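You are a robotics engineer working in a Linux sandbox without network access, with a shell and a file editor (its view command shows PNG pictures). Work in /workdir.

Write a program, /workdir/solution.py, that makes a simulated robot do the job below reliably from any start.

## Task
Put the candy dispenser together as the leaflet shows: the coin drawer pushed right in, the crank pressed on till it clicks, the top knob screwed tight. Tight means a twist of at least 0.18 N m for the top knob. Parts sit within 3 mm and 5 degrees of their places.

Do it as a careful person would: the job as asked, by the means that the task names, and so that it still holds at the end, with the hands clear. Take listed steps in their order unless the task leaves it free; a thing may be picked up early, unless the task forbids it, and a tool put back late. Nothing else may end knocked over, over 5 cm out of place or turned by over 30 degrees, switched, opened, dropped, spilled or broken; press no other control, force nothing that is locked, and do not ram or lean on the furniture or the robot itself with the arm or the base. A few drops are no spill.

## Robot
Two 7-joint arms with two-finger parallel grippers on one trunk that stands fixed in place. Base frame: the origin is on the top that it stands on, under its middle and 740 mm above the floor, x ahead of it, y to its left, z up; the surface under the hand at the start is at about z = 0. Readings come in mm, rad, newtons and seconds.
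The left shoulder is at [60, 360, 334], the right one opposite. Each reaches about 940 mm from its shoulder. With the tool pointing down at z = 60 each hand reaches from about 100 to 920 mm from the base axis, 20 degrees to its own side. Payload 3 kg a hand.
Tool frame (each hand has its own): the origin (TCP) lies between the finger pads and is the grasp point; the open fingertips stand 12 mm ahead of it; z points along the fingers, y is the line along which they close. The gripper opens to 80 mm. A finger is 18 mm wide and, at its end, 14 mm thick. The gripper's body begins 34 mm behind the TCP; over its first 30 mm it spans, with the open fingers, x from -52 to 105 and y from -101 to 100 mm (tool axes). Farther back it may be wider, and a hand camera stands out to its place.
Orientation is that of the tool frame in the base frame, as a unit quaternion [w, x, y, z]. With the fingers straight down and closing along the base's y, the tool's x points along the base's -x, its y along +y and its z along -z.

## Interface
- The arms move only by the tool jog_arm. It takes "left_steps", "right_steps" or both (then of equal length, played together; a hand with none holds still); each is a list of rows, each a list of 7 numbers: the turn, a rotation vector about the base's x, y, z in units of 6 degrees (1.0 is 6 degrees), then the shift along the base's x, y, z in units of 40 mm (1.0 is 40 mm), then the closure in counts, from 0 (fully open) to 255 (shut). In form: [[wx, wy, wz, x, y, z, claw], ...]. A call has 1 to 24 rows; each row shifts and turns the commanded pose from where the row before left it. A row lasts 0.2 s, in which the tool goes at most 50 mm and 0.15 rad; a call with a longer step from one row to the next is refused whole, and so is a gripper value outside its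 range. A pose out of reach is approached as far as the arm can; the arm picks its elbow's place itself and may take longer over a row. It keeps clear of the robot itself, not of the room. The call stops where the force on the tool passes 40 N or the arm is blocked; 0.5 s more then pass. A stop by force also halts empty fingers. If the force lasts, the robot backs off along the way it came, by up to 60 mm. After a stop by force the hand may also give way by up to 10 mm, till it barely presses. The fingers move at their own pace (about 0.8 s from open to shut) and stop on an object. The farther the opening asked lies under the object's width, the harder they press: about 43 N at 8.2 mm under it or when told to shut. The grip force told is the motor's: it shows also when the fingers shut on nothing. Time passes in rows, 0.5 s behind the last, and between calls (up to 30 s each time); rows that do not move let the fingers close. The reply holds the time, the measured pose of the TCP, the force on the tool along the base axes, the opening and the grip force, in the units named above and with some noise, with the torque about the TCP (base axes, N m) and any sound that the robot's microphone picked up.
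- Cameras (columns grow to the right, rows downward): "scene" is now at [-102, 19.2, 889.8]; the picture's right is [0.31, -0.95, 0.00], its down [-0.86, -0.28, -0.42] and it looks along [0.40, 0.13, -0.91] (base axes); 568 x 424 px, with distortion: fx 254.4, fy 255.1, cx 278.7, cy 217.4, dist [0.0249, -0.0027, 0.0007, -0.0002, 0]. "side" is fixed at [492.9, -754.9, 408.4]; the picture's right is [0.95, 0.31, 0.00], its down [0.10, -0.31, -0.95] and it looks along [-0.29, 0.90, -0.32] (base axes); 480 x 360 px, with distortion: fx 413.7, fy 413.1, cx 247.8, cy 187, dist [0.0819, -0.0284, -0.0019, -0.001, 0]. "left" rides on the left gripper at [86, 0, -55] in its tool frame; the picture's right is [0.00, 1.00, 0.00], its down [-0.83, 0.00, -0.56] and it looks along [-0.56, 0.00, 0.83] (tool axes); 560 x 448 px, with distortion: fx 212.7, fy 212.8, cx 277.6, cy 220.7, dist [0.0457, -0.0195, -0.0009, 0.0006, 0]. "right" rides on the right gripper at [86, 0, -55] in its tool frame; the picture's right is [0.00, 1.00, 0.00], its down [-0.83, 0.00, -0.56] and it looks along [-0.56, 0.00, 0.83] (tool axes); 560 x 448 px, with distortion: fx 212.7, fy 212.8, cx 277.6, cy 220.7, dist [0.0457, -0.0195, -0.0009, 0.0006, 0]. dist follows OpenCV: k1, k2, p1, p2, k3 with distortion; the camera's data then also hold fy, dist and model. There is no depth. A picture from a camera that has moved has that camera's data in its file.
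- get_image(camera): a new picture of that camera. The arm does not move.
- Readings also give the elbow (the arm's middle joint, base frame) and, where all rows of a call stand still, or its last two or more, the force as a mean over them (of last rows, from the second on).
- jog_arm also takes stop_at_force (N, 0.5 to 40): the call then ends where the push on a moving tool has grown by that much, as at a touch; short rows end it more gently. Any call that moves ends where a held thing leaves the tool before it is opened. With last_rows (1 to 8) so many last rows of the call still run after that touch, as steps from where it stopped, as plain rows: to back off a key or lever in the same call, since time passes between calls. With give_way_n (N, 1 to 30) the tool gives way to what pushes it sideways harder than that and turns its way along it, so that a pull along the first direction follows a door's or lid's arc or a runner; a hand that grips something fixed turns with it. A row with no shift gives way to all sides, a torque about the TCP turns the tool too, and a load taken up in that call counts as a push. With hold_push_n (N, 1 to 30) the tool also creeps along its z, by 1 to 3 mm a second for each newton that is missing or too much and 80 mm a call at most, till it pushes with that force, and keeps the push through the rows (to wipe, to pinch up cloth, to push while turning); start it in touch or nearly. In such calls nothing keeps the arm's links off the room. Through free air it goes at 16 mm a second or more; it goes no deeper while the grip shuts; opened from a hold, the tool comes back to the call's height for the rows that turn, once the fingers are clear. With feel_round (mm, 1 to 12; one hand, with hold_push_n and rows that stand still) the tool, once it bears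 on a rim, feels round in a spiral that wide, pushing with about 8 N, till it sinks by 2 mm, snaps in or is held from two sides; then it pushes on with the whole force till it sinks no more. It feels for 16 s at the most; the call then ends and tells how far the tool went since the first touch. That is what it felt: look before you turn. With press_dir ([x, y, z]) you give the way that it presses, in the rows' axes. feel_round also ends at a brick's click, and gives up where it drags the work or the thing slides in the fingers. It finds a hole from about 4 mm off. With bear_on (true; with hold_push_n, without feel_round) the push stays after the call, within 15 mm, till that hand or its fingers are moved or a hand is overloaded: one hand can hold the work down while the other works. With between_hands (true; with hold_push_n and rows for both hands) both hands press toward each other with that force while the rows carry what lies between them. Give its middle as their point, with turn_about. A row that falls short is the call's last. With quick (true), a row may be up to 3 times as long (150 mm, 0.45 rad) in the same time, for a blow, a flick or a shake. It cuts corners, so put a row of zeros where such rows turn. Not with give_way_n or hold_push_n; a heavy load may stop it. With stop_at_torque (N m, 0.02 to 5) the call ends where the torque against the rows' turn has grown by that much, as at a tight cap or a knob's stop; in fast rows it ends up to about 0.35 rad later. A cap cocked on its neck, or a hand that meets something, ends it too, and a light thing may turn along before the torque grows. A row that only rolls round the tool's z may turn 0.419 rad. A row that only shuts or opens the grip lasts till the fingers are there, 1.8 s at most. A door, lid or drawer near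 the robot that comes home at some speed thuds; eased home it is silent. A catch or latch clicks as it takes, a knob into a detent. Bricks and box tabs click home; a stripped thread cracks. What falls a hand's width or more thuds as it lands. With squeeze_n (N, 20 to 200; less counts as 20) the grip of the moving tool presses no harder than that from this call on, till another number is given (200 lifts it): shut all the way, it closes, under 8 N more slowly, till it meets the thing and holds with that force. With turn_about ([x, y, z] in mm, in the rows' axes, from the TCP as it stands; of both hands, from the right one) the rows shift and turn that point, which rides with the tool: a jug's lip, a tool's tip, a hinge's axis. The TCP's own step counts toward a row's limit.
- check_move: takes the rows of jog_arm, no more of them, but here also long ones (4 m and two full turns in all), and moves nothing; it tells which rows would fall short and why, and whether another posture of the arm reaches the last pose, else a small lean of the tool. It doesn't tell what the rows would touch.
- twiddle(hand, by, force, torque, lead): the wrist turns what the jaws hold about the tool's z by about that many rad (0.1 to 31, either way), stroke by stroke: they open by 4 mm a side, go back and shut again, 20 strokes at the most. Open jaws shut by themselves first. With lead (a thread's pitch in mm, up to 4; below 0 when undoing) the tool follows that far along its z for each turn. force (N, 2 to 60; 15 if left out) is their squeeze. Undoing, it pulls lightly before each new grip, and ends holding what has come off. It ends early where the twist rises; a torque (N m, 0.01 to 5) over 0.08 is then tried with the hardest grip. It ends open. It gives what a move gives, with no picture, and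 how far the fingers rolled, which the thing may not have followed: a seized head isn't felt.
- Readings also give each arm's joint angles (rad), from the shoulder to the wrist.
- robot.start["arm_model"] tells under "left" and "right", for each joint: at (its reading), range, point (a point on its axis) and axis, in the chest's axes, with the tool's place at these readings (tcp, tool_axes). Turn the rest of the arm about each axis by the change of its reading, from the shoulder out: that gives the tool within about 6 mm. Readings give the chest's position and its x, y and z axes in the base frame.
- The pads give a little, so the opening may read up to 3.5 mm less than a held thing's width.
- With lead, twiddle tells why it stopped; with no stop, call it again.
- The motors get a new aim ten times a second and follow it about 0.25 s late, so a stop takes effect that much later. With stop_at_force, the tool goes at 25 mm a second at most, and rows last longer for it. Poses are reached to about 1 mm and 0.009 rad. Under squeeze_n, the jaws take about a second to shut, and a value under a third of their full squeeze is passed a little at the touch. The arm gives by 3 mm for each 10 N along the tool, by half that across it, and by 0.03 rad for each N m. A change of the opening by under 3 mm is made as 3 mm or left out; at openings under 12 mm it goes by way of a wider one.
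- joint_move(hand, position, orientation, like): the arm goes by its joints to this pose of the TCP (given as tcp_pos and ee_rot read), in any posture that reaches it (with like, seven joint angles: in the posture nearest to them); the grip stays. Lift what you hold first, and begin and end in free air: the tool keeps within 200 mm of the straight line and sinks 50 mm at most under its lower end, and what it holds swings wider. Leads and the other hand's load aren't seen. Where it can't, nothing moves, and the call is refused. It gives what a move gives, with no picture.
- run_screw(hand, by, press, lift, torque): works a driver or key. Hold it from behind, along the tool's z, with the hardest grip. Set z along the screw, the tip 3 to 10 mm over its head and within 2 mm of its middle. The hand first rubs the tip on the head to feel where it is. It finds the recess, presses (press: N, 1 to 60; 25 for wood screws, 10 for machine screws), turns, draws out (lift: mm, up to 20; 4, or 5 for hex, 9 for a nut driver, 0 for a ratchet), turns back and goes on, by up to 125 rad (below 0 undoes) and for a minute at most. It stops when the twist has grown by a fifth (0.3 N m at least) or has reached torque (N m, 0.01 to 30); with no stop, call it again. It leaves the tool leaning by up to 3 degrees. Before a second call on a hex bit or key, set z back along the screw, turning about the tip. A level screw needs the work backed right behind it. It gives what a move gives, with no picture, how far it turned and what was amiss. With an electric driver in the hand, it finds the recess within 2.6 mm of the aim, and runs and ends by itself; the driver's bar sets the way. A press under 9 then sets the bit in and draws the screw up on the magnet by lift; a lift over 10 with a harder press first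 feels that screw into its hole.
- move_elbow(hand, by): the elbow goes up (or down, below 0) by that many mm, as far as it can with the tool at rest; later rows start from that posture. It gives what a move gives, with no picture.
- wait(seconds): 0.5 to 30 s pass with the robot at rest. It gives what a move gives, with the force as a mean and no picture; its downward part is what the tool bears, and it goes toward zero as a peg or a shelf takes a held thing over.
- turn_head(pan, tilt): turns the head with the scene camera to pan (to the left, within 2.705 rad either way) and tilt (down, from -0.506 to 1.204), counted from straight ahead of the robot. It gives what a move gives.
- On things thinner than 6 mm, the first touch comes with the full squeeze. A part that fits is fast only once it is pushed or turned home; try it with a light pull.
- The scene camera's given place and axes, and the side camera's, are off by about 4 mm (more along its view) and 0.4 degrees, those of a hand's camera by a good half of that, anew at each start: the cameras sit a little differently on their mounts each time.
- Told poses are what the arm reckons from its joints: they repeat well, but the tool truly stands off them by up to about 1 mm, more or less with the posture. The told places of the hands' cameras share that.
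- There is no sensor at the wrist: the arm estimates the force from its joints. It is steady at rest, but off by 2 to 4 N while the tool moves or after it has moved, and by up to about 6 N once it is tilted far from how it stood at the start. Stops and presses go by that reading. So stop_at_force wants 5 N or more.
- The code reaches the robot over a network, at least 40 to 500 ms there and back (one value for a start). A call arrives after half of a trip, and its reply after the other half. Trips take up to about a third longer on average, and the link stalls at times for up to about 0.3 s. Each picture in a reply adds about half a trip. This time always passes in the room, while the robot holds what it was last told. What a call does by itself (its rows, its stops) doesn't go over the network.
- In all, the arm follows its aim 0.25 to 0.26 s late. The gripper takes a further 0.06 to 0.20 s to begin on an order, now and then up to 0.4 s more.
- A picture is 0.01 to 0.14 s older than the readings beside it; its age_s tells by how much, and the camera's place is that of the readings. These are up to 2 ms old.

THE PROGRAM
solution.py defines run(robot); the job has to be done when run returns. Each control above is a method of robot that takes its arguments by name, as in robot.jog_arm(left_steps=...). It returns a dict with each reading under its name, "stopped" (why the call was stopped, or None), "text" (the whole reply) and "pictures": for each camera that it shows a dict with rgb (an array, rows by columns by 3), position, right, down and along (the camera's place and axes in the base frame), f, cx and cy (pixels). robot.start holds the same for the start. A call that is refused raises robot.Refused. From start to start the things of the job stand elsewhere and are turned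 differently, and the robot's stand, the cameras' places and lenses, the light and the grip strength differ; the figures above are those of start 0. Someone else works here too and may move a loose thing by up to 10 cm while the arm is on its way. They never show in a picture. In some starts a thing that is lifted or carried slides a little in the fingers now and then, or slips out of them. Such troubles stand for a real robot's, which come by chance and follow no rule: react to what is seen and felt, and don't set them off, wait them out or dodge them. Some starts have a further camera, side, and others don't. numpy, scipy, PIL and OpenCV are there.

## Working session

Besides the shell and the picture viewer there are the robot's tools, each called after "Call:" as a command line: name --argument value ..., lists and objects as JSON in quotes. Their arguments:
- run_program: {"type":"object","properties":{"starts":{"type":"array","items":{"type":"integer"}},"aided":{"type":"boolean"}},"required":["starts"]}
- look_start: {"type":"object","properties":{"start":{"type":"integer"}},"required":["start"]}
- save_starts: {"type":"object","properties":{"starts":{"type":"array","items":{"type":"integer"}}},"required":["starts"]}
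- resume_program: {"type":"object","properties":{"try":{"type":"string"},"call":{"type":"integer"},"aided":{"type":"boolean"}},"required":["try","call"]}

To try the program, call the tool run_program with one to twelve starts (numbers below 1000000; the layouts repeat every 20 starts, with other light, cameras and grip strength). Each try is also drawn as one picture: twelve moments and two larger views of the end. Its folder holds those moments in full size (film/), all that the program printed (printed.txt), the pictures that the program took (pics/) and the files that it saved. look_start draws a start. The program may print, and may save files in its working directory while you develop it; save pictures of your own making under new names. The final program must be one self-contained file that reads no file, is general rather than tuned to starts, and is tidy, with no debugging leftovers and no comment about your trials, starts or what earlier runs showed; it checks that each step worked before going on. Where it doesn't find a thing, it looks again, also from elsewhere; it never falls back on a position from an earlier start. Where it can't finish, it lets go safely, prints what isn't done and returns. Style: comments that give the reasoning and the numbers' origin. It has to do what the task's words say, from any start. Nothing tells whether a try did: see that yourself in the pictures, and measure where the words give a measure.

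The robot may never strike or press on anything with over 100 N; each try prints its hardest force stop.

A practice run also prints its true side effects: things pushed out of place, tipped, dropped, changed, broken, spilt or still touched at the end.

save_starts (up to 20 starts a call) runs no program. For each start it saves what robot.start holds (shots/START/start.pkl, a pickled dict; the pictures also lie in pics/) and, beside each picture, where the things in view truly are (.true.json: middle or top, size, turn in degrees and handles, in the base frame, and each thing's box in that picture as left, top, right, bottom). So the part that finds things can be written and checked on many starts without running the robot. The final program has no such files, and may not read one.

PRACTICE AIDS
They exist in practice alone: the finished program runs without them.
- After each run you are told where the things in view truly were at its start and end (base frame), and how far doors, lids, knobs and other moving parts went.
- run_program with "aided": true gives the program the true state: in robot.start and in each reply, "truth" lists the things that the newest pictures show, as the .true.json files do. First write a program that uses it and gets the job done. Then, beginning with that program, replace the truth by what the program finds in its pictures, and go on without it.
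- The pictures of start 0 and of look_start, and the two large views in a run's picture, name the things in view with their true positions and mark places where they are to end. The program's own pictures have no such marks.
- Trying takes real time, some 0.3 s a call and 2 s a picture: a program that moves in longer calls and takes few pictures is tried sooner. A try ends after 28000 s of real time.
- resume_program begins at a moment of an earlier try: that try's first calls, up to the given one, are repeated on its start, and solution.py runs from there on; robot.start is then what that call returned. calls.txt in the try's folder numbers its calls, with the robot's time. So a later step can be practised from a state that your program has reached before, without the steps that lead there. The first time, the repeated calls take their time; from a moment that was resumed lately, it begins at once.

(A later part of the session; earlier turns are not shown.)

```bash
cd /workdir && ls && cat build.sh && wc -l src/*.py && grep -c '#DBG' src/*.py && cat src/10_basics.py src/20_edges.py
```

```text
build.sh
dev
old
pics
runs
shots
solution.py
src
start0
#!/bin/bash
cd /workdir; cat src/*.py "$@" > solution.py; python3 -c "import ast;ast.parse(open('solution.py').read())"
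   102 src/10_basics.py
   370 src/20_edges.py
   229 src/25_shapes.py
   204 src/27_finding.py
   157 src/30_arms.py
   390 src/40_motion.py
   107 src/50_rig.py
   259 src/60_survey.py
   165 src/70_grips.py
   142 src/75_plans.py
   106 src/77_station.py
   181 src/80_steps.py
   138 src/85_front.py
   152 src/87_stack.py
    88 src/90_run.py
  2790 total
src/10_basics.py:0
src/20_edges.py:0
src/25_shapes.py:0
src/27_finding.py:0
src/30_arms.py:0
src/40_motion.py:1
src/50_rig.py:1
src/60_survey.py:6
src/70_grips.py:0
src/75_plans.py:0
src/77_station.py:2
src/80_steps.py:4
src/85_front.py:7
src/87_stack.py:9
src/90_run.py:3
import copy
import itertools
import math

import cv2
import numpy as np
from scipy.spatial.transform import Rotation

# Lengths are in mm, angles in rad, forces in N. A pose is a 4 x 4 matrix.

DEG = math.pi / 180
UP = np.array([0.0, 0.0, 1.0])
HANDS = ("left", "right")


class Trouble(Exception):
    """A step did not work. The caller tries again, or gives up safely."""


def turn(vector):
    return Rotation.from_rotvec(vector).as_matrix()


def turn_vector(matrix):
    return Rotation.from_matrix(matrix).as_rotvec()


def spin(angle):
    """The turn about z."""
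    return turn([0.0, 0.0, angle])


def pose(position=(0.0, 0.0, 0.0), rotation=None):
    result = np.eye(4)
    result[:3, 3] = position
    if rotation is not None:
        result[:3, :3] = rotation
    return result


def inverse(frame):
    return pose(-frame[:3, :3].T @ frame[:3, 3], frame[:3, :3].T)


def carry(frame, points):
    """Points given in `frame`, expressed in the frame that `frame` is given in."""
    return np.asarray(points, float) @ frame[:3, :3].T + frame[:3, 3]


def shifted(frame, shift):
    """The same orientation, moved by `shift` along the outer axes."""
    return pose(frame[:3, 3] + shift, frame[:3, :3])


def nudged(frame, change):
    """Moved by change[:3] and turned by change[3:], both along its own axes."""
    return frame @ pose(change[:3], turn(change[3:]))


def between(start, end, share):
    """A pose on the straight way from `start` to `end`."""
    swing = turn_vector(end[:3, :3] @ start[:3, :3].T)
    return pose(start[:3, 3] + share * (end[:3, 3] - start[:3, 3]), turn(share * swing) @ start[:3, :3])


def apart(first, second):
    """The distance and the angle between two poses."""
    return (float(np.linalg.norm(first[:3, 3] - second[:3, 3])),
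            float(np.linalg.norm(turn_vector(first[:3, :3].T @ second[:3, :3]))))


def unit(vectors):
    vectors = np.asarray(vectors, float)
    return vectors / np.maximum(np.linalg.norm(vectors, axis=-1, keepdims=True), 1e-9)


def level(angle):
    """The level unit vector with that bearing."""
    return np.array([math.cos(angle), math.sin(angle), 0.0])


def bearing(vector):
    return math.atan2(vector[1], vector[0])


def wrap(angle, period=2 * math.pi):
    return (angle + period / 2) % period - period / 2


def tilt_of(frame):
    """How far the frame's z leans from upright."""
    return math.acos(max(-1.0, min(1.0, frame[2, 2])))


def tool_pose(position, heading, lean=0.0):
    """A tool pose with the camera's side towards `heading` and the jaws closing level.

    With lean 0 the fingers point down. A positive lean swings them towards the
    camera's side, which raises the camera till it looks down on them from above;
    a negative one lowers the camera till it looks at them from behind.
    """
    return pose(position, spin(heading) @ turn([0.0, -lean, 0.0]) @ np.diag([1.0, -1.0, -1.0]))


# ---------------------------------------------------------------------------
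# Measuring in pictures: a model's edges are laid on the picture and pulled onto it
# ---------------------------------------------------------------------------

# How red, green and blue change from the inner side of an edge to its outer side.
DARK = (0.33, 0.34, 0.33)      # a dark thing on lighter ground
LIGHT = (-0.33, -0.34, -0.33)
BLACK = (-0.5, 1.3, -0.5)      # black plastic on the green table, and not its own glossy rims
RED = (-0.5, 0.5, 0.0)
YELLOW = (-0.4, -0.1, 0.5)
METAL = (-0.9, 0.8, -0.2)      # a face that mirrors the room, beside the green of the table
GREY = (-1.7, 2.1, -0.55)      # the same by hue alone, where highlights would mislead
ANY = (0.0, 0.0, 0.0)          # a change of any kind


class Edges:
    """Sample points on a thing's edges, in its own frame.

    `out` points from the inner side across the edge. `faces` holds the normals
    of the two faces that meet there. An outline edge counts only where just one
    of them is turned to the camera, a crease wherever one is.
    """

    FIELDS = ("point", "along", "out", "colour", "faces", "crease")

    def __init__(self, point, along, out, colour, faces, crease):
        count = len(point)
        self.point = np.asarray(point, float)
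        self.along, self.out, self.colour = (
            np.broadcast_to(np.asarray(item, float), (count, 3)) for item in (along, out, colour))
        self.faces = np.broadcast_to(np.asarray(faces, float), (count, 2, 3))
        self.crease = np.broadcast_to(crease, (count,))

    def __add__(self, other):
        return Edges(*(np.concatenate([getattr(self, name), getattr(other, name)]) for name in self.FIELDS))

    def only(self, keep):
        return Edges(*(getattr(self, name)[keep] for name in self.FIELDS))

    def placed(self, frame):
        rotation = frame[:3, :3].T
        return Edges(carry(frame, self.point), self.along @ rotation, self.out @ rotation,
                     self.colour, self.faces @ rotation, self.crease)

    def facing(self, eye):
        """Those that show from `eye`; outline edges get the `out` that leaves the thing."""
        lit = np.einsum("nfk,nk->nf", self.faces, eye - self.point) > 0
        outline = lit[:, 0] != lit[:, 1]
        out = np.where(self.crease[:, None], self.out, self.faces.sum(1))
        edges = Edges(self.point, self.along, out, self.colour, self.faces, self.crease)
        return edges.only(np.where(self.crease, lit.any(1), outline))


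def join(parts):
    parts = list(parts)
    return sum(parts[1:], parts[0])


def line(start, end, face, out, colour, crease=True, step=2.0):
    """A straight edge of the face with normal `face`, whose neighbour has the normal `out`."""
    start, end = np.asarray(start, float), np.asarray(end, float)
    count = max(2, round(np.linalg.norm(end - start) / step))
    share = (np.arange(count)[:, None] + 0.5) / count
    faces = (face, face) if crease else (face, out)
    return Edges(start + share * (end - start), unit(end - start), out, colour, faces, crease)


def circle(radius, z, colour, crease=True, inner=False, top=True, span=(0.0, 2 * math.pi), step=3.0):
    """The rim of a level face round the z axis; `inner` if the face lies outside it."""
    count = max(round((span[1] - span[0]) * radius / step), round((span[1] - span[0]) * 2.5), 2)
    angle = span[0] + (span[1] - span[0]) * (np.arange(count) + 0.5) / count
    radial = np.stack([np.cos(angle), np.sin(angle), 0 * angle], 1)
    out = -radial if inner else radial
    face = np.broadcast_to(UP if top else -UP, out.shape)
    return Edges(radius * radial + z * UP, np.cross(UP, radial), out, colour,
                 np.stack([face, face if crease else out], 1), crease)


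def rim(radius, z, colour, top=True, step=1.5):
    """The edge between a cylinder's side and its end, which shows wherever either of them does."""
    edges = circle(radius, z, colour, crease=False, top=top, step=step)
    return Edges(edges.point, edges.along, edges.out, colour, edges.faces, True)


def box_outline(low, high, colour, trim=1.0):
    """The twelve edges of a box, as outline edges, without their last `trim` mm."""
    axes, bounds, parts = np.eye(3), np.array([low, high], float), []
    for k in range(3):
        i, j = (k + 1) % 3, (k + 2) % 3
        for a in (0, 1):
            for b in (0, 1):
                foot = axes[i] * bounds[a, i] + axes[j] * bounds[b, j]
                parts.append(line(foot + axes[k] * (low[k] + trim), foot + axes[k] * (high[k] - trim),
                                  axes[i] * (2 * a - 1), axes[j] * (2 * b - 1), colour, crease=False))
    return join(parts)


def swell(edges, eye, radius):
    """The outline that shows once these outline edges are rounded with that radius."""
    normal = unit(np.cross(edges.along, eye - edges.point))
    normal *= np.where((normal * edges.out).sum(1) < 0, -1.0, 1.0)[:, None]
    return Edges(edges.point + radius * normal, edges.along, normal, edges.colour, edges.faces, edges.crease)


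def rounded_box(low, high, radius, eye, colour):
    core = box_outline(np.array(low) + radius, np.array(high) - radius, colour, trim=0.0)
    return swell(core.facing(eye), eye, radius)


def shaft(start, end, radius, eye, colour, step=2.0):
    """The two sides of a cylinder."""
    across = unit(np.cross(np.subtract(end, start), eye - start))
    return join(swell(line(start, end, across, side * across, colour, step=step), eye, radius) for side in (-1, 1))


def ball(centre, radius, eye, colour, count=90):
    """The outline of a sphere."""
    way = unit(eye - centre)
    near = min(radius / np.linalg.norm(eye - centre), 0.99)
    first = unit(np.cross(way, np.eye(3)[np.argmin(np.abs(way))]))
    angle = np.linspace(0.0, 2 * math.pi, count, endpoint=False)[:, None]
    out = np.cos(angle) * first + np.sin(angle) * np.cross(way, first)
    return Edges(centre + radius * (near * way + math.sqrt(1 - near ** 2) * out), np.cross(way, out), out,
                 colour, (way, way), True)


def sheen(core, radius, span, eye, up):
    """Where chrome, rounded about the edges `core`, turns from mirroring the room to mirroring the table.

    Its true outline cannot be seen: that mirrors the very green that lies behind it.
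    """
    angle = np.linspace(0.0, span, 25)[None, :, None]
    normal = np.cos(angle) * core.faces[:, :1] + np.sin(angle) * core.faces[:, 1:]
    sight = unit(eye - core.point)
    seen = np.maximum((normal * sight[:, None]).sum(2), 0.0)
    rise = 2 * seen * (normal @ up) - (sight @ up)[:, None] + 0.08   # of the mirrored ray, over the table's edge
    row, k = np.nonzero((rise[:, :-1] > 0) != (rise[:, 1:] > 0))
    onward = normal[row, k + 1] - normal[row, k]
    border = unit(normal[row, k] + onward * (rise[row, k] / (rise[row, k] - rise[row, k + 1]))[:, None])
    return Edges(core.point[row] + radius * border, core.along[row], unit(onward) * np.sign(rise[row, k])[:, None],
                 GREY, np.stack([border, border], 1), True)


def panel(corners, face, colour, step=2.0):
    """The border of a convex flat patch, without the last millimetre at its corners."""
    corners, parts = np.array(corners, float), []
    for start, end in zip(corners, np.roll(corners, -1, 0)):
        along = unit(end - start)
        out = np.cross(along, face)
        out *= np.sign(out @ (start - corners.mean(0)))
        parts.append(line(start + along, end - along, face, out, colour, step=step))
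    return join(parts)


def behind_box(points, eye, low, high):
    """Which of the points a box hides from `eye`."""
    way = eye - points
    way = np.where(np.abs(way) < 1e-9, 1e-9, way)
    first, second = (np.asarray(low) - points) / way, (np.asarray(high) - points) / way
    enter, leave = np.minimum(first, second).max(1), np.maximum(first, second).min(1)
    return (enter < leave) & (leave > 0.01) & (enter < 1)


def behind_drum(points, eye, radius, bottom, top):
    """Which of the points an upright cylinder round the z axis hides from `eye`."""
    way = eye - points
    rise = np.where(np.abs(way[:, 2]) < 1e-9, 1e-9, way[:, 2])
    ends = np.stack([(bottom - points[:, 2]) / rise, (top - points[:, 2]) / rise])
    enter, leave = np.maximum(ends.min(0), 0.01), np.minimum(ends.max(0), 1.0)
    nearest = -(points[:, :2] * way[:, :2]).sum(1) / np.maximum((way[:, :2] ** 2).sum(1), 1e-9)
    share = np.clip(nearest, enter, leave)
    return (enter < leave) & (np.linalg.norm(points[:, :2] + share[:, None] * way[:, :2], axis=1) < radius)


def behind_balls(points, eye, balls):
    """Which of the points any of the balls (rows of x, y, z, radius) hides from `eye`."""
    way, to_ball = points - eye, balls[:, :3] - eye
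    along, square = way @ to_ball.T, (way ** 2).sum(1)[:, None]
    share = np.clip(along / square, 0.0, 1.0)
    return (share * (share * square - 2 * along) + (to_ball ** 2).sum(1) < balls[:, 3] ** 2).any(1)


class View:
    """A picture with its lens and the pose of its camera (x right, y down, z ahead)."""

    def __init__(self, picture, camera, tool=None, gap=None):
        self.rgb = picture["rgb"]
        self.smooth = cv2.GaussianBlur(self.rgb.astype(np.float32), (0, 0), 0.6)
        self.focal = np.array([picture["f"], picture.get("fy", picture["f"])])
        self.centre = np.array([picture["cx"], picture["cy"]])
        self.dist = np.array(picture.get("dist", [0.0] * 5), float)
        self.camera, self.tool, self.gap = camera, tool, gap
        self.blocked = []   # further things in the way: functions of (points, eye)

    @property
    def eye(self):
        return self.camera[:3, 3]

    def pixels(self, points):
        """Where the points show; far outside the picture for those beside or behind the camera."""
        local = (np.asarray(points, float) - self.eye) @ self.camera[:3, :3]
        depth = np.maximum(local[..., 2], 1e-3)
        x, y = local[..., 0] / depth, local[..., 1] / depth
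        square = np.minimum(x * x + y * y, 3.2)   # the lens's polynomial holds only to the corners
        k1, k2, p1, p2, k3 = self.dist
        gain = 1 + square * (k1 + square * (k2 + square * k3))
        flat = np.stack([x * gain + 2 * p1 * x * y + p2 * (square + 2 * x * x),
                         y * gain + p1 * (square + 2 * y * y) + 2 * p2 * x * y], -1)
        return np.clip(flat * self.focal + self.centre, -2e4, 2e4)

    def inside(self, pixels, border=3):
        height, width = self.rgb.shape[:2]
        return ((pixels >= border) & (pixels < [width - border, height - border])).all(-1)

    def sample(self, pixels, image=None):
        grid = np.asarray(pixels, np.float32)
        return cv2.remap(self.smooth if image is None else image, grid[..., 0], grid[..., 1],
                         cv2.INTER_LINEAR, borderMode=cv2.BORDER_REPLICATE)

    def hidden(self, points, margin=1.0):
        """Which of the points lie behind the camera's own hand or another known thing."""
        result = np.zeros(len(points), bool)
        if self.tool is not None:
            to_tool = inverse(self.tool)
            local, eye = carry(to_tool, points), carry(to_tool, self.eye)
            for low, high in hand_boxes(self.gap):
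                result |= behind_box(local, eye, low - margin, high + margin)
        for blocks in self.blocked:
            result |= blocks(points, self.eye)
        return result

    def past(self, balls):
        """The same view, with these balls in the way as well."""
        view = copy.copy(self)
        view.blocked = self.blocked + [lambda points, eye: behind_balls(points, eye, balls)]
        return view

    def normals(self, edges):
        """The pixels of the edge points, and the unit vectors across the edges there, outwards."""
        pixels = self.pixels(edges.point)
        along = unit(self.pixels(edges.point + 0.1 * edges.along) - pixels)
        across = np.stack([along[:, 1], -along[:, 0]], 1)
        outward = ((self.pixels(edges.point + 0.1 * edges.out) - pixels) * across).sum(1)
        return pixels, across * np.where(outward < 0, -1.0, 1.0)[:, None]

    def find_edges(self, pixels, across, colour, reach):
        """For each point, how many pixels off the edge lies (within `reach`), and its contrast."""
        steps = np.arange(-reach - 1.0, reach + 1.01, 0.5)
        along = across[:, ::-1] * [1.0, -1.0]
        grid = pixels[:, None] + steps[None, :, None] * across[:, None]
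        profile = sum(self.sample(grid + side * along[:, None]) for side in (-1.0, 0.0, 1.0)) / 3
        slope = profile[:, 2:] - profile[:, :-2]
        strength = np.where(colour.any(1)[:, None], np.einsum("nsk,nk->ns", slope, colour),
                            np.linalg.norm(slope, axis=2) / math.sqrt(3))
        middle = strength[:, 1:-1]
        peak = (middle >= strength[:, :-2]) & (middle >= strength[:, 2:])
        # Of two edges of like contrast, the nearer one is taken.
        best = np.argmax(np.where(peak, middle, 0.0) * (1 - 0.5 * (steps[2:-2] / reach) ** 2), 1)
        rows = np.arange(len(pixels))
        before, top, after = (strength[rows, best + k] for k in range(3))
        vertex = 0.25 * (before - after) / np.minimum(before - 2 * top + after, -1e-6)
        return steps[best + 2] + np.clip(vertex, -0.5, 0.5), np.where(peak[rows, best], np.maximum(top, 0), 0.0)


class Fit:
    """A fitted pose. `support` is the share of the edge points in view that lie on an edge."""

    def __init__(self, frame, support, count):
        self.frame, self.support, self.count = frame, support, count


def fit(views, shape, guess, spread, reach=(6, 4, 2.5, 1.5, 1.5), faint=6.0):
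    """The pose near `guess` at which the edges of `shape` lie best on those in the views.

    shape(eye, up) gives the edges that show from a point, both in the thing's own frame.
    `spread` is how far the guess may be off: three shifts and three turns along its
    own axes, 0 for what is known. `reach` is the width of the search in each round,
    in pixels, and `faint` the contrast below which an edge counts for less.
    """
    spread = np.maximum(np.asarray(spread, float), 1e-6)
    change, support, count = np.zeros(6), 0.0, 0
    for width in reach:
        frame = nudged(guess, change)
        slopes, offsets, trust = [], [], []
        for view in views:
            local = shape(carry(inverse(frame), view.eye), frame[2, :3])
            edges = local.placed(frame)
            keep = view.inside(view.pixels(edges.point)) & ~view.hidden(edges.point)
            if not keep.any():
                continue
            local, edges = local.only(keep), edges.only(keep)
            pixels, across = view.normals(edges)
            offset, contrast = view.find_edges(pixels, across, edges.colour, width)
            moves = [view.pixels(carry(nudged(guess, change + 1e-3 * step), local.point)) - pixels
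                     for step in np.eye(6)]
            slopes.append(np.stack([(move * across).sum(1) / 1e-3 for move in moves], 1))
            offsets.append(offset)
            trust.append(np.minimum(contrast / faint, 1.0) ** 2)
        if not slopes:
            return Fit(frame, 0.0, 0)
        slopes, offsets, trust = np.concatenate(slopes), np.concatenate(offsets), np.concatenate(trust)
        step = np.zeros(6)
        for scale in np.geomspace(width, max(width / 5, 0.35), 6):
            # Neighbouring points share their errors, so each counts as good to a pixel only.
            weight = trust / (1 + ((offsets - slopes @ step) / scale) ** 2) ** 2
            step = np.linalg.solve((slopes.T * weight) @ slopes + np.diag(spread ** -2.0),
                                   (slopes.T * weight) @ offsets - change / spread ** 2)
        change += step
        support = float(np.mean(trust * (np.abs(offsets - slopes @ step) < 0.8)))
        count = len(offsets)
    return Fit(nudged(guess, change), support, count)


def best_fit(views, shape, guess, spread, apart_by=3.0, **options):
    """The best of several fits that begin round the guess: a small thing's edges are easily mistaken."""
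    starts = [np.zeros(3)] + [apart_by * level(k * 60 * DEG) for k in range(6)]
    return max((fit(views, shape, shifted(guess, start), spread, **options) for start in starts),
               key=lambda found: found.support)


# ---------------------------------------------------------------------------
# The hand's own shape, and where its camera truly sits
# ---------------------------------------------------------------------------

# The hand camera in the tool frame, as the robot tells it on average.
MOUNT = pose([85.6, 0.0, -54.6], np.array([[0.0, -0.8273, -0.5618], [1.0, 0.0, 0.0], [0.0, -0.5618, 0.8273]]))


def hand_boxes(gap):
    """The body and the fingers as they show to the hand's camera: boxes in the tool frame."""
    boxes = [(np.array([-21.0, -102.0, -100.0]), np.array([21.0, 102.0, -34.0]))]
    for inner, outer, back, front in ((0.0, 15.0, -6.0, 10.5), (8.0, 21.0, -14.0, -6.0), (12.0, 27.0, -34.0, -14.0)):
        for side in (-1, 1):
            near, far = sorted((side * (gap / 2 + inner), side * (gap / 2 + outer)))
            boxes.append((np.array([-9.0, near, back]), np.array([9.0, far, front])))
    return boxes


def finger_edges(gap):
    """The edges of both fingers that face the camera, as measured in pictures of the hand."""
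    parts = []
    for side in (-1, 1):
        def edge(start, end, out, colour, step):
            start, end = ((x, side * (gap / 2 + y), z) for x, y, z in (start, end))
            return line(start, end, (1.0, 0.0, 0.0), unit([out[0], side * out[1], out[2]]), colour, step=step)

        parts += [
            edge((8.8, 9.5, -3.9), (8.8, 9.5, 8.6), (0, 1, 0), DARK, 0.5),       # black pad against white finger
            edge((8.8, 14.6, -3.9), (8.8, 14.6, 8.6), (0, 1, 0), ANY, 1.0),      # the finger's outer side
            edge((8.8, 2.0, 10.03), (8.8, 8.0, 10.03), (0, 0, 1), DARK, 0.5),    # the pad's end
            edge((8.8, 10.5, 10.14), (8.8, 13.5, 10.14), (0, 0, 1), ANY, 0.5),   # the finger's end
            edge((7.5, 8.49, -5.03), (-7.5, 8.49, -5.03), (0, 1, -1), DARK, 0.7),   # the pad's back
            edge((9.0, 16.9, -6.94), (10.3, 24.84, -20.89), (0, 1, 1), ANY, 1.0),   # the slant above it
            edge((10.5, 25.42, -23.44), (10.5, 25.42, -29.44), (0, 1, 0), ANY, 1.0),
        ]
    return join(parts)


def true_mount(picture, gap):
    """The camera's pose in the tool frame, from where the open fingers show in its picture.

    The told mount is off by a few mm, which is more than the parts' play.
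    """
    view, edges = View(picture, MOUNT), finger_edges(gap)
    fits = [fit([view], lambda eye, up: edges, pose([0.0, y, z]), [2, 2, 2, 0.004, 0.004, 0.004], faint=15.0)
            for y in (-2.5, 0.0, 2.5) for z in (-2.5, 0.0, 2.5)]
    best = max(fits, key=lambda found: found.support)
    return Fit(inverse(best.frame) @ MOUNT, best.support, best.count)
```

```bash
cd /workdir && cat src/25_shapes.py src/27_finding.py
```

```text
# ---------------------------------------------------------------------------
# The parts, as measured in close pictures
# ---------------------------------------------------------------------------

# The base's frame stands on the table under the rod, with x to its front. A round part's
# stands in the middle of its underside, the drawer's at the foot of the back of its front
# plate and the crank's in the mouth of its hub; in the last two, x points to the handle.

AHEAD, ASIDE = np.eye(3)[:2]
BODY = np.array([[-55.8, -56.0, 3.2], [56.0, 56.0, 99.6]])
ROD_TOP = 268.0
DRAWER_BOXES = (((-54.2, -29.0, 0.0), (0.0, 29.0, 18.0), 1.2),     # tray: corners and the edges' radius
                ((0.0, -33.9, 0.0), (3.0, 33.9, 22.0), 0.8),       # front plate
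                ((1.0, -7.5, 0.4), (26.6, 7.5, 18.1), 1.9))        # handle
GLOBE_MIDDLE, GLOBE_RADIUS = 47.2 * UP, 61.1
CRANK_BAR = np.array([[14.5, -23.0, -6.4], [28.0, 23.0, 6.4]])
KNOB_DRUMS = ((13.2, 11.1, 21.6), (8.7, 0.0, 11.1))                # head and stem: radius, bottom and top
ON_END = pose(rotation=turn([0.0, math.pi / 2, 0.0]))              # lays a shape's z along x


def opposite(colour):
    return tuple(-np.array(colour))


def beyond(edges, eye):
    """Points far behind the ground just outside the edges: an outline shows only where these do."""
    return edges.point + 1.5 * unit(edges.out) + 400.0 * unit(edges.point - eye)


def front_panel(x, half, bottom, top, colour):
    return panel([(x, -half, bottom), (x, half, bottom), (x, half, top), (x, -half, top)], AHEAD, colour)


def front_edges(eye, up):
    """The base's chrome plate with its coin slot, and the sides of the drawer's slot."""
    sides = [line((56.0, side * 30.0, 9.0), (56.0, side * 30.0, 26.0), AHEAD, side * ASIDE, DARK) for side in (-1, 1)]
    return join([front_panel(57.7, 30.0, 33.7, 94.1, opposite(RED)), front_panel(57.7, 13.0, 87.1, 90.0, DARK),
                 *sides]).facing(eye)


def rod_edges(eye, up, bottom=232.0):
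    return shaft(bottom * UP, 265.0 * UP, 2.8, eye, ANY, step=1.5)


def square_edges(eye, up):
    """What is the same on all four sides of the base: its body, its collar and the rod."""
    body = rounded_box(*BODY, 7.4, eye, RED)
    collar = circle(52.9, 124.8, RED, crease=False).facing(eye) + shaft(103 * UP, 123 * UP, 52.9, eye, RED)
    return join([body.only(~behind_drum(beyond(body, eye), eye, 53.0, 100.0, 125.0)),
                 collar.only(~behind_box(beyond(collar, eye), eye, *BODY)),
                 circle(40.1, 121.8, LIGHT, inner=True).facing(eye), shaft(140 * UP, 265 * UP, 2.8, eye, ANY, step=5.0)])


def base_edges(eye, up):
    return square_edges(eye, up) + front_edges(eye, up)


def drawer_edges(eye, up):
    """It is black, so only its outline shows."""
    parts = []
    for box in DRAWER_BOXES:
        edges = rounded_box(*box, eye, BLACK)
        ground = beyond(edges, eye)
        covered = [behind_box(ground, eye, *other[:2]) for other in DRAWER_BOXES if other is not box]
        parts.append(edges.only(~np.any(covered, 0)))
    return join(parts)


def crank_edges(eye, up):
    bar = sheen(box_outline(CRANK_BAR[0] + 3.2, CRANK_BAR[1] - 3.2, GREY, trim=0.0), 3.2, math.pi / 2, eye, up)
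    bar = bar.only((np.abs(bar.point[:, 1]) > 10.0) | (bar.point[:, 0] > 17.5))
    hub = sheen(line(2 * AHEAD, 12.5 * AHEAD, -UP, ASIDE, GREY, crease=False, step=1.5), 9.0, 2 * math.pi, eye, up)
    mouth = circle(9.0, 0.0, GREY, step=1.5).placed(ON_END)
    sight = unit(eye - mouth.point)
    bright = 2 * np.maximum((mouth.out * sight).sum(1), 0.0) * (mouth.out @ up) > sight @ up + 0.05
    hub += Edges(mouth.point, mouth.along, -AHEAD, GREY, mouth.faces, True).only(bright)
    return bar + hub.only(~behind_box(hub.point, eye, CRANK_BAR[0] + 0.5, CRANK_BAR[1] - 0.5))


def spoked_edges(eye, colour, thickness, half_window, height):
    """A disc with three windows, the first of them along x, and a hub with a bore."""
    parts = [circle(39.5, thickness, colour, crease=False), circle(39.5, 0.0, colour, crease=False, top=False)]
    for middle in np.arange(3) * 120 * DEG:
        span = (middle - half_window + 0.05, middle + half_window - 0.05)
        parts.append(circle(34.8, thickness, colour, inner=True, span=span, step=2.0))
        for side in (-1, 1):
            spoke = level(middle + side * half_window)
            parts.append(line(13.0 * spoke + thickness * UP, 33.8 * spoke + thickness * UP, UP, side * np.cross(spoke, UP), colour))
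    disc = join(parts).facing(eye)
    hub = circle(10.9, height, LIGHT) + circle(3.2, height, LIGHT, inner=True)
    return disc.only(~behind_drum(disc.point, eye, 12.0, 0.0, height)) + hub.facing(eye)


def wheel_edges(eye, up):
    return spoked_edges(eye, LIGHT, 9.2, 27.5 * DEG, 21.8)


def guard_edges(eye, up):
    return spoked_edges(eye, YELLOW, 2.4, 41.5 * DEG, 17.9)


def gasket_edges(eye, up):
    return join(circle(radius, z, DARK, crease=False, inner=radius < 45, top=z > 0)
                for radius in (40.9, 48.1) for z in (0.0, 9.4)).facing(eye)


def sphere_edges(eye, up):
    sphere = ball(GLOBE_MIDDLE, GLOBE_RADIUS, eye, DARK)
    return sphere.only((sphere.point[:, 2] > 12.0) & (sphere.point[:, 2] < 88.0))


def globe_edges(eye, up):
    """Clear plastic shows a dark outline, and pale rings where its neck and its foot are seen end on."""
    rings = [circle(radius, z, LIGHT, inner=inner)
             for radius, z, inner in ((32.8, 105.0, False), (30.4, 105.0, True), (43.9, 9.2, False), (37.0, 9.2, True))]
    return join([sphere_edges(eye, up), *rings])


GLOBE_COLLARS = join(circle(radius, z, colour, crease=False, inner=radius == radii[0], top=z == heights[1])
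                     for radii, heights in (((30.4, 32.8), (98.5, 105.0)), ((37.0, 39.5), (0.0, 7.0)))
                     for radius in radii for z in heights for colour in (LIGHT, ANY))


def fallen_globe_edges(eye, up):
    """About the middle of its sphere. Seen from the side, its neck and its foot are faint and mostly pale bands."""
    eye = eye + GLOBE_MIDDLE
    return (sphere_edges(eye, up) + GLOBE_COLLARS.facing(eye)).placed(pose(-GLOBE_MIDDLE))


def tipped_globe(place, heading, tilt):
    """The pose of the globe while it lies on its sphere with the neck towards `heading`, or stands on its neck."""
    height, tilt = (60.0, tilt) if tilt < 165 * DEG else (57.8, math.pi)
    return pose([*place[:2], height], spin(heading) @ turn(tilt * ASIDE)) @ pose(-GLOBE_MIDDLE)


def ring_edges(eye, up):
    return (circle(40.7, 10.6, METAL) + circle(34.5, 11.0, METAL, inner=True)).facing(eye)


def dome_edges(eye, up):
    brim = circle(45.7, 5.6, RED)
    brim = brim.only(~behind_drum(brim.point, eye, 14.5, 0.0, 28.0) & ~behind_drum(brim.point, eye, 30.0, 0.0, 12.0))
    return (brim + circle(13.5, 28.0, ANY) + circle(3.35, 28.0, LIGHT, inner=True)).facing(eye)


def topped_edges(eye, up):
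    """Once the dome is on, little else of the base shows from above."""
    seat = PARTS["dome"].seat
    return dome_edges(eye - seat[:3, 3], up).placed(seat)


def clear_of_knob(edges, eye):
    return edges.only(~np.any([behind_drum(edges.point, eye, radius - 0.3, bottom + 0.1, top - 0.1)
                               for radius, bottom, top in KNOB_DRUMS], 0))


def raised_knob_edges(eye, up):
    rims = [rim(13.2, 21.6, METAL if up[2] > 0.9 else ANY), rim(13.2, 11.1, ANY, top=False), rim(8.7, 0.0, ANY, top=False),
            circle(3.3, 0.0, LIGHT, inner=True, top=False)]
    return clear_of_knob(join(rims).facing(eye), eye)


def knob_edges(eye, up):
    """Close to the table, its chrome shows only where it mirrors the room."""
    rims = raised_knob_edges(eye, up)
    sight = unit(eye - rims.point)[:, None]
    seen = (rims.faces * sight).sum(2)
    sides = join(sheen(line((bottom + 1.0) * UP, (top - 1.5) * UP, AHEAD, ASIDE, GREY, crease=False, step=1.5),
                       radius, 2 * math.pi, eye, up) for radius, bottom, top in KNOB_DRUMS)
    return rims.only(((seen > 0) & (2 * seen * (rims.faces @ up) > sight @ up)).any(1)) + clear_of_knob(sides, eye)


def hoop_balls(radius, z, size):
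    return [(*(radius * level(angle))[:2], z, size) for angle in np.arange(10) * 36 * DEG]


def spins(count):
    return [pose(rotation=spin(2 * math.pi * k / count)) for k in range(count)]


def rim_points(*rims):
    return np.array([radius * level(angle) + z * UP for radius, z in rims for angle in np.arange(24) * 15 * DEG])


def corners(low, high, *_):
    return np.array(list(itertools.product(*zip(low, high))))


class Part:
    """`balls` cover it, `twins` are the turns that leave it the same, `seat` is its pose on the base."""

    def __init__(self, title, edges, balls, twins, seat, raised_edges=None):
        self.title, self.edges, self.twins, self.seat = title, edges, twins, seat
        self.balls = np.array(balls, float)
        self.raised_edges = raised_edges or edges   # those that show once it is off the table


# In the order of the leaflet. It shows the wheel and the guard with a window to the side.
PARTS = {
    "drawer": Part("coin drawer", drawer_edges,
                   [(x, y, 9, 13) for x in (-45, -27, -8) for y in (-22, 0, 22)] + [(17, 0, 9, 12)],
                   spins(1), pose([56.4, 0.0, 9.0])),
    "crank": Part("crank", crank_edges, [(21, -16, 0, 10), (21, 0, 0, 10), (21, 16, 0, 10), (7, 0, 0, 11)],
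                  [pose(), pose(rotation=turn(math.pi * AHEAD))], pose([58.0, 0.0, 72.0])),
    "wheel": Part("dispensing wheel", wheel_edges, hoop_balls(30, 5, 11) + [(0, 0, 11, 15)],
                  spins(3), pose(100.0 * UP, spin(90 * DEG))),
    "guard": Part("guard plate", guard_edges, hoop_balls(30, 2, 11) + [(0, 0, 9, 14)],
                  spins(3), pose(122.0 * UP, spin(90 * DEG))),
    "gasket": Part("globe gasket", gasket_edges, hoop_balls(41, 5, 9), spins(24), pose(122.0 * UP)),
    "globe": Part("globe", globe_edges, [(*GLOBE_MIDDLE, GLOBE_RADIUS)], spins(24), pose(126.5 * UP)),
    "ring": Part("top ring", ring_edges, hoop_balls(35, 5, 8), spins(24), pose(224.5 * UP)),
    "dome": Part("dome", dome_edges, hoop_balls(34, 5, 12) + [(0, 0, 14, 18)], spins(24), pose(231.0 * UP)),
    "knob": Part("top knob", knob_edges, [(0, 0, 13, 16)], spins(24), pose(259.0 * UP), raised_knob_edges),
}

# The points on which a part can come to lie.
HULLS = dict(drawer=np.concatenate([corners(*box) for box in DRAWER_BOXES]),
             crank=np.concatenate([corners(CRANK_BAR[0] + 0.7, CRANK_BAR[1] - 0.7), carry(ON_END, rim_points((9.0, 0.0)))]),
             wheel=rim_points((39.5, 0.0)), guard=rim_points((39.5, 0.0)), gasket=rim_points((48.1, 0.0)),
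             ring=rim_points((40.7, 0.0)), dome=rim_points((45.7, 0.0)),
             knob=rim_points((8.7, 0.0), (13.2, 11.1), (13.2, 21.6), (0.0, 25.0)))


def grounded(name, place, rotation):
    """The pose in which the part, so turned, touches the table and has its middle over `place`."""
    middle = rotation @ PARTS[name].balls[:, :3].mean(0)
    return pose([*(place - middle)[:2], -(HULLS[name] @ rotation[2]).min()], rotation)


# ---------------------------------------------------------------------------
# Finding things: each has a pattern of colours that is slid over maps of the table
# ---------------------------------------------------------------------------

CELL = 3.0                                       # of the maps
WORKSPACE = np.array([[-60.0, -780.0], [720.0, 780.0]])


def ramp(value, low, high):
    return np.clip((value - low) / (high - low), 0.0, 1.0)


def table_colour(view, logs):
    """The table's own colour throughout the picture: its sheen makes it paler in places."""
    ground = np.stack(np.meshgrid(np.arange(60, 620, 8), np.arange(-560, 561, 8), [0]), -1).reshape(-1, 3)
    pixels = view.pixels(ground)
    samples = view.sample(pixels[view.inside(pixels) & ~view.hidden(ground)][None], logs)[0]
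    greenness = samples[:, 1] - samples[:, ::2].mean(1)
    usual = np.median(samples[greenness > 0.6 * np.percentile(greenness, 85)], 0)
    small = cv2.resize(logs, None, fx=1 / 8, fy=1 / 8, interpolation=cv2.INTER_AREA) - usual
    local = np.zeros_like(small)
    for _ in range(4):
        off = small - local
        like = (np.abs(off[..., ::2] - off[..., 1:2]).max(2) < 0.04) & (np.abs(off[..., 1]) < 0.4)
        weight = np.repeat(like[..., None], 3, 2).astype(np.float32)
        local = cv2.GaussianBlur(weight * small, (0, 0), 5.0) / (cv2.GaussianBlur(weight, (0, 0), 5.0) + 0.03)
    return usual + cv2.resize(local, logs.shape[1::-1])


def colour_kinds(view):
    """How well each pixel goes with each kind of surface, from 0 to 1.

    Light and colour cast differ, so colours are taken against the table's, in logarithms.
    """
    logs = np.log(view.smooth + 4.0)
    logs -= table_colour(view, logs)
    bright, redder, bluer = logs[..., 1], logs[..., 0] - logs[..., 1], logs[..., 2] - logs[..., 1]
    red = ramp(redder, 0.5, 0.9)
    yellow = ramp(redder - bluer, 0.2, 0.45) * (1 - red) * ramp(bright, -0.8, -0.45)
    plain = (1 - red) * (1 - yellow)
    # Shadows darken the table but leave it green; where it is very dark or very bright, hue tells nothing.
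    neutral = plain * np.max([ramp(redder + bluer, 0.08, 0.22), ramp(bright, 0.45, 0.7), ramp(-bright, 1.2, 1.6)], 0)
    return dict(red=red, yellow=yellow, table=plain - neutral, black=neutral * ramp(-bright, 0.05, 0.35),
                grey=neutral * ramp(bright, -0.8, -0.45), white=neutral * ramp(bright, -0.05, 0.25),
                haze=plain * ramp(bright, -0.8, -0.45) * ramp(bluer, 0.005, 0.07))


def hoops(*radii):
    return np.array([radius * level(angle)[:2] for radius in radii
                     for angle in np.linspace(0.0, 2 * math.pi, max(6, round(radius)), endpoint=False)])


def patch(x0, x1, y0, y1):
    return np.array([(x, y) for x in np.arange(x0, x1 + 0.1, CELL) for y in np.arange(y0, y1 + 0.1, CELL)])


def both_sides(points):
    return np.concatenate([points, points * [1.0, -1.0]])


def quarters(kind, z, points):
    """Clues that ask for the kind on every side: the edge of a large thing would satisfy half of a whole hoop."""
    side = 2 * (points[:, 0] > 0) + (points[:, 1] > 0)
    return [(kind, z, points[side == k], True) for k in range(4)]


def spokes(first, half):
    return np.array([radius * level((first + third + side) * DEG)[:2]
                     for third in (0, 120, 240) for side in (-half, 0, half) for radius in (21, 27)])


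class Pattern:
    """A way for a thing to lie. `rest` is its pose then, `turns` are the bearings that differ.

    Each clue gives a kind of surface, the height and the points at which it is looked for,
    and whether it must be there or must not.
    """

    def __init__(self, clues, turns=(0.0,), rest=None):
        self.clues, self.turns, self.rest = clues, np.array(turns) * DEG, pose() if rest is None else rest


ALL_ROUND = range(0, 360, 10)
PATTERNS = {   # the large ones first, since what is found hides what lies behind it
    "base": [Pattern([("red", 120, hoops(24, 38, 48), True), ("red", 120, hoops(70, 88), False)])],
    "leaflet": [Pattern([("white", 0, patch(-204, 204, -91, -82), True), ("table", 0, patch(-204, 204, -111, -102), True),
                         *(("table", 0, patch(side * 228 - 12, side * 228 + 12, -105, -90), True) for side in (-1, 1))],
                        range(0, 360, 3))],
    "dome": [Pattern([("red", 8, hoops(20, 32, 42), True), ("table", 8, hoops(54, 60), True)])],
    "guard": [Pattern([("yellow", 0, hoops(37), True), ("yellow", 0, spokes(60, 9), True),
                       ("yellow", 0, np.concatenate([spokes(0, 28), hoops(47)]), False)], range(0, 120, 8))],
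    "wheel": [Pattern([("white", 8, hoops(37), True), ("white", 8, spokes(60, 22), True),
                       ("white", 8, spokes(0, 14), False), ("table", 8, hoops(50), True)], range(0, 120, 8))],
    "gasket": [Pattern([("black", 8, hoops(44.5), True), ("table", 8, hoops(15, 30), True), ("table", 8, hoops(58), True)])],
    "drawer": [Pattern([("black", 16, patch(-51, 0, -26, 26), True), ("black", 16, patch(8, 23, -4.5, 4.5), True),
                        ("table", 16, both_sides(patch(12, 27, 16, 31)), True),
                        ("table", 16, np.concatenate([both_sides(patch(-51, -9, 37, 40)), patch(-65, -62, -27, 27)]), True)],
                       ALL_ROUND)],
    "ring": [Pattern([("grey", 8, hoops(37.6), True), ("table", 8, hoops(8, 16, 25), True), ("table", 8, hoops(50), True)])],
    "globe": [Pattern([*quarters("haze", 50, hoops(38, 46, 54)), ("table", 50, hoops(76, 86), True)])],
    "knob": [Pattern([("grey", 22, hoops(3, 7, 10), True), *quarters("table", 22, hoops(20, 23, 27))])],
    "crank": [Pattern([("grey", 16, patch(6, 9, -19.5, 19.5), True), ("grey", 16, patch(-9, -3, -3, 3), True),
                       ("table", 16, both_sides(patch(-12, -6, 15, 24)), True), ("table", 16, patch(20, 23, -24, 24), True),
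                       ("table", 16, both_sides(patch(0, 15, 31, 34)), True), ("table", 16, patch(-27, -21, -12, 12), True)],
                      ALL_ROUND, pose([-13.0, 0.0, 11.7], turn(11 * DEG * ASIDE))),   # it lies with its hub raised
              Pattern([("grey", 28, patch(-3, 3, -19.5, 19.5), True), ("grey", 28, both_sides(patch(-3, 3, 15, 21)), True),
                       *(("table", 28, patch(side * 15 - 1.5, side * 15 + 1.5, -24, 24), True) for side in (-1, 1)),
                       *(("table", 28, patch(-6, 6, side * 32 - 1.5, side * 32 + 1.5), True) for side in (-1, 1))],
                      range(0, 180, 10), pose(rotation=turn(-90 * DEG * ASIDE)))],    # or stands on its hub
}
# The base once its top is covered by the wheel, and once the dome is on.
STACKED = Pattern([("red", 120, hoops(50, 53), True), ("table", 120, hoops(15, 30, 42), False), ("red", 120, hoops(70, 88), False)])
TOPPED = Pattern([("red", 238, hoops(20, 32, 42), True), ("red", 238, hoops(60, 70), False)])

# The score from which a find is trusted: between the best false and the worst true one in survey pictures.
CLEAR = dict(base=0.5, leaflet=0.45, dome=0.6, guard=0.45, wheel=0.58, gasket=0.5, drawer=0.55, ring=0.6,
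             globe=0.25, knob=0.58, crank=0.58)


def is_askew(name, frame):
    """Whether a part lies otherwise than any of its patterns has it: tipped over, leaning, or on top of something."""
    return name in PARTS and not any(np.all(np.abs(frame[2] - (pattern.rest @ twin)[2]) < [0.03, 0.03, 0.03, 1.0])
                                     for pattern in PATTERNS[name] for twin in PARTS[name].twins[:2])


class Maps:
    """What the views show on level planes over a part of the table."""

    def __init__(self, views, bounds=WORKSPACE, corners=None):
        self.views, self.corners = views, corners
        self.cells = np.stack(np.meshgrid(*(np.arange(low, high, CELL) for low, high in bounds.T), [0.0], indexing="ij"),
                              -1)[:, :, 0]
        self.kinds = [colour_kinds(view) for view in views]
        self.blocks, self.planes = [], {}

    def hide(self, blocks):
        """From now on, leave out what lies in or behind these blocks."""
        self.blocks += [(*row[:5], row[5] + 6.0, row[6]) for row in blocks]   # their places are not known better

    def plane(self, z):
        """For each view, the cells' pixels and how much it counts there: most where it looks straight down."""
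        points = self.cells + z * UP
        sparse = points[1::3, 1::3]

        def share(hidden):
            return cv2.resize(1.0 - hidden.reshape(sparse.shape[:2]).astype(np.float32), points.shape[1::-1])

        if z not in self.planes:
            pixels = [view.pixels(points) for view in self.views]
            self.planes[z] = pixels, [share(view.hidden(sparse.reshape(-1, 3), margin=3.0)) * view.inside(at)
                                      * unit(view.eye - points)[..., 2].astype(np.float32) ** 4
                                      for view, at in zip(self.views, pixels)], 0
        pixels, weights, done = self.planes[z]
        weights = [weight * share(behind_blocks(sparse.reshape(-1, 3), view.eye, self.blocks[done:]))
                   for view, weight in zip(self.views, weights)]
        self.planes[z] = pixels, weights, len(self.blocks)
        return pixels, weights

    def layer(self, kind, z):
        """The weighted sum of that kind over the views, and the sum of the weights."""
        pixels, weights = self.plane(z)
        if kind == "table" and self.corners is not None:   # no green can be asked for beyond the table's edge
            grounds = (view.eye + (self.cells + z * UP - view.eye) * view.eye[2] / (view.eye[2] - z) for view in self.views)
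            weights = [weight * (depth_within(self.corners, ground) > 0.0) for weight, ground in zip(weights, grounds)]
        return (sum(weight * view.sample(at, kinds[kind])
                    for view, kinds, at, weight in zip(self.views, self.kinds, pixels, weights)), sum(weights))

    def find(self, patterns, allowed):
        """The pose at which one of the patterns fits best among the allowed cells; its support is 1 at best."""
        best = Fit(None, 0.0, 0)
        for pattern in patterns:
            layers = {(kind, z): self.layer(kind, z) for kind, z in {clue[:2] for clue in pattern.clues}}
            for angle in pattern.turns:
                score = allowed.astype(np.float32)
                for kind, z, points, wanted in pattern.clues:
                    offsets = np.round(points @ spin(angle)[:2, :2].T / CELL).astype(int)
                    half = np.abs(offsets).max(0)
                    kernel = np.zeros(2 * half + 1, np.float32)
                    np.add.at(kernel, tuple((offsets + half).T), 1.0 / len(offsets))
                    there, seen = (cv2.filter2D(image, -1, kernel, borderType=cv2.BORDER_CONSTANT)
                                   for image in layers[kind, z])
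                    share = (there + 0.02 * (kind == "table")) / (seen + 0.03)   # what is not seen may well be table
                    score *= share if wanted else 1 - share
                cell = np.unravel_index(np.argmax(score), score.shape)
                if score[cell] > best.support:
                    best = Fit(pose(self.cells[cell], spin(angle)) @ pattern.rest, float(score[cell]), 0)
        return best

    def table(self):
        """The corners of the table's top: the hull of the largest green patch."""
        there, seen = self.layer("table", 0)
        green = cv2.morphologyEx((there > 0.6 * seen + 0.02).astype(np.uint8), cv2.MORPH_OPEN, np.ones((9, 9), np.uint8))
        _, labels, stats, _ = cv2.connectedComponentsWithStats(green)
        patch_cells = self.cells[labels == 1 + np.argmax(stats[1:, cv2.CC_STAT_AREA])]
        return cv2.convexHull(patch_cells[:, :2].astype(np.float32))[:, 0]


def depth_within(corners, points):
    """How far inside a convex polygon the points are."""
    sides = unit(np.roll(corners, -1, 0) - corners)
    inward = sides[:, ::-1] * [-1.0, 1.0]
    return (points[..., :2] @ inward.T - (corners * inward).sum(1)).min(-1)
```

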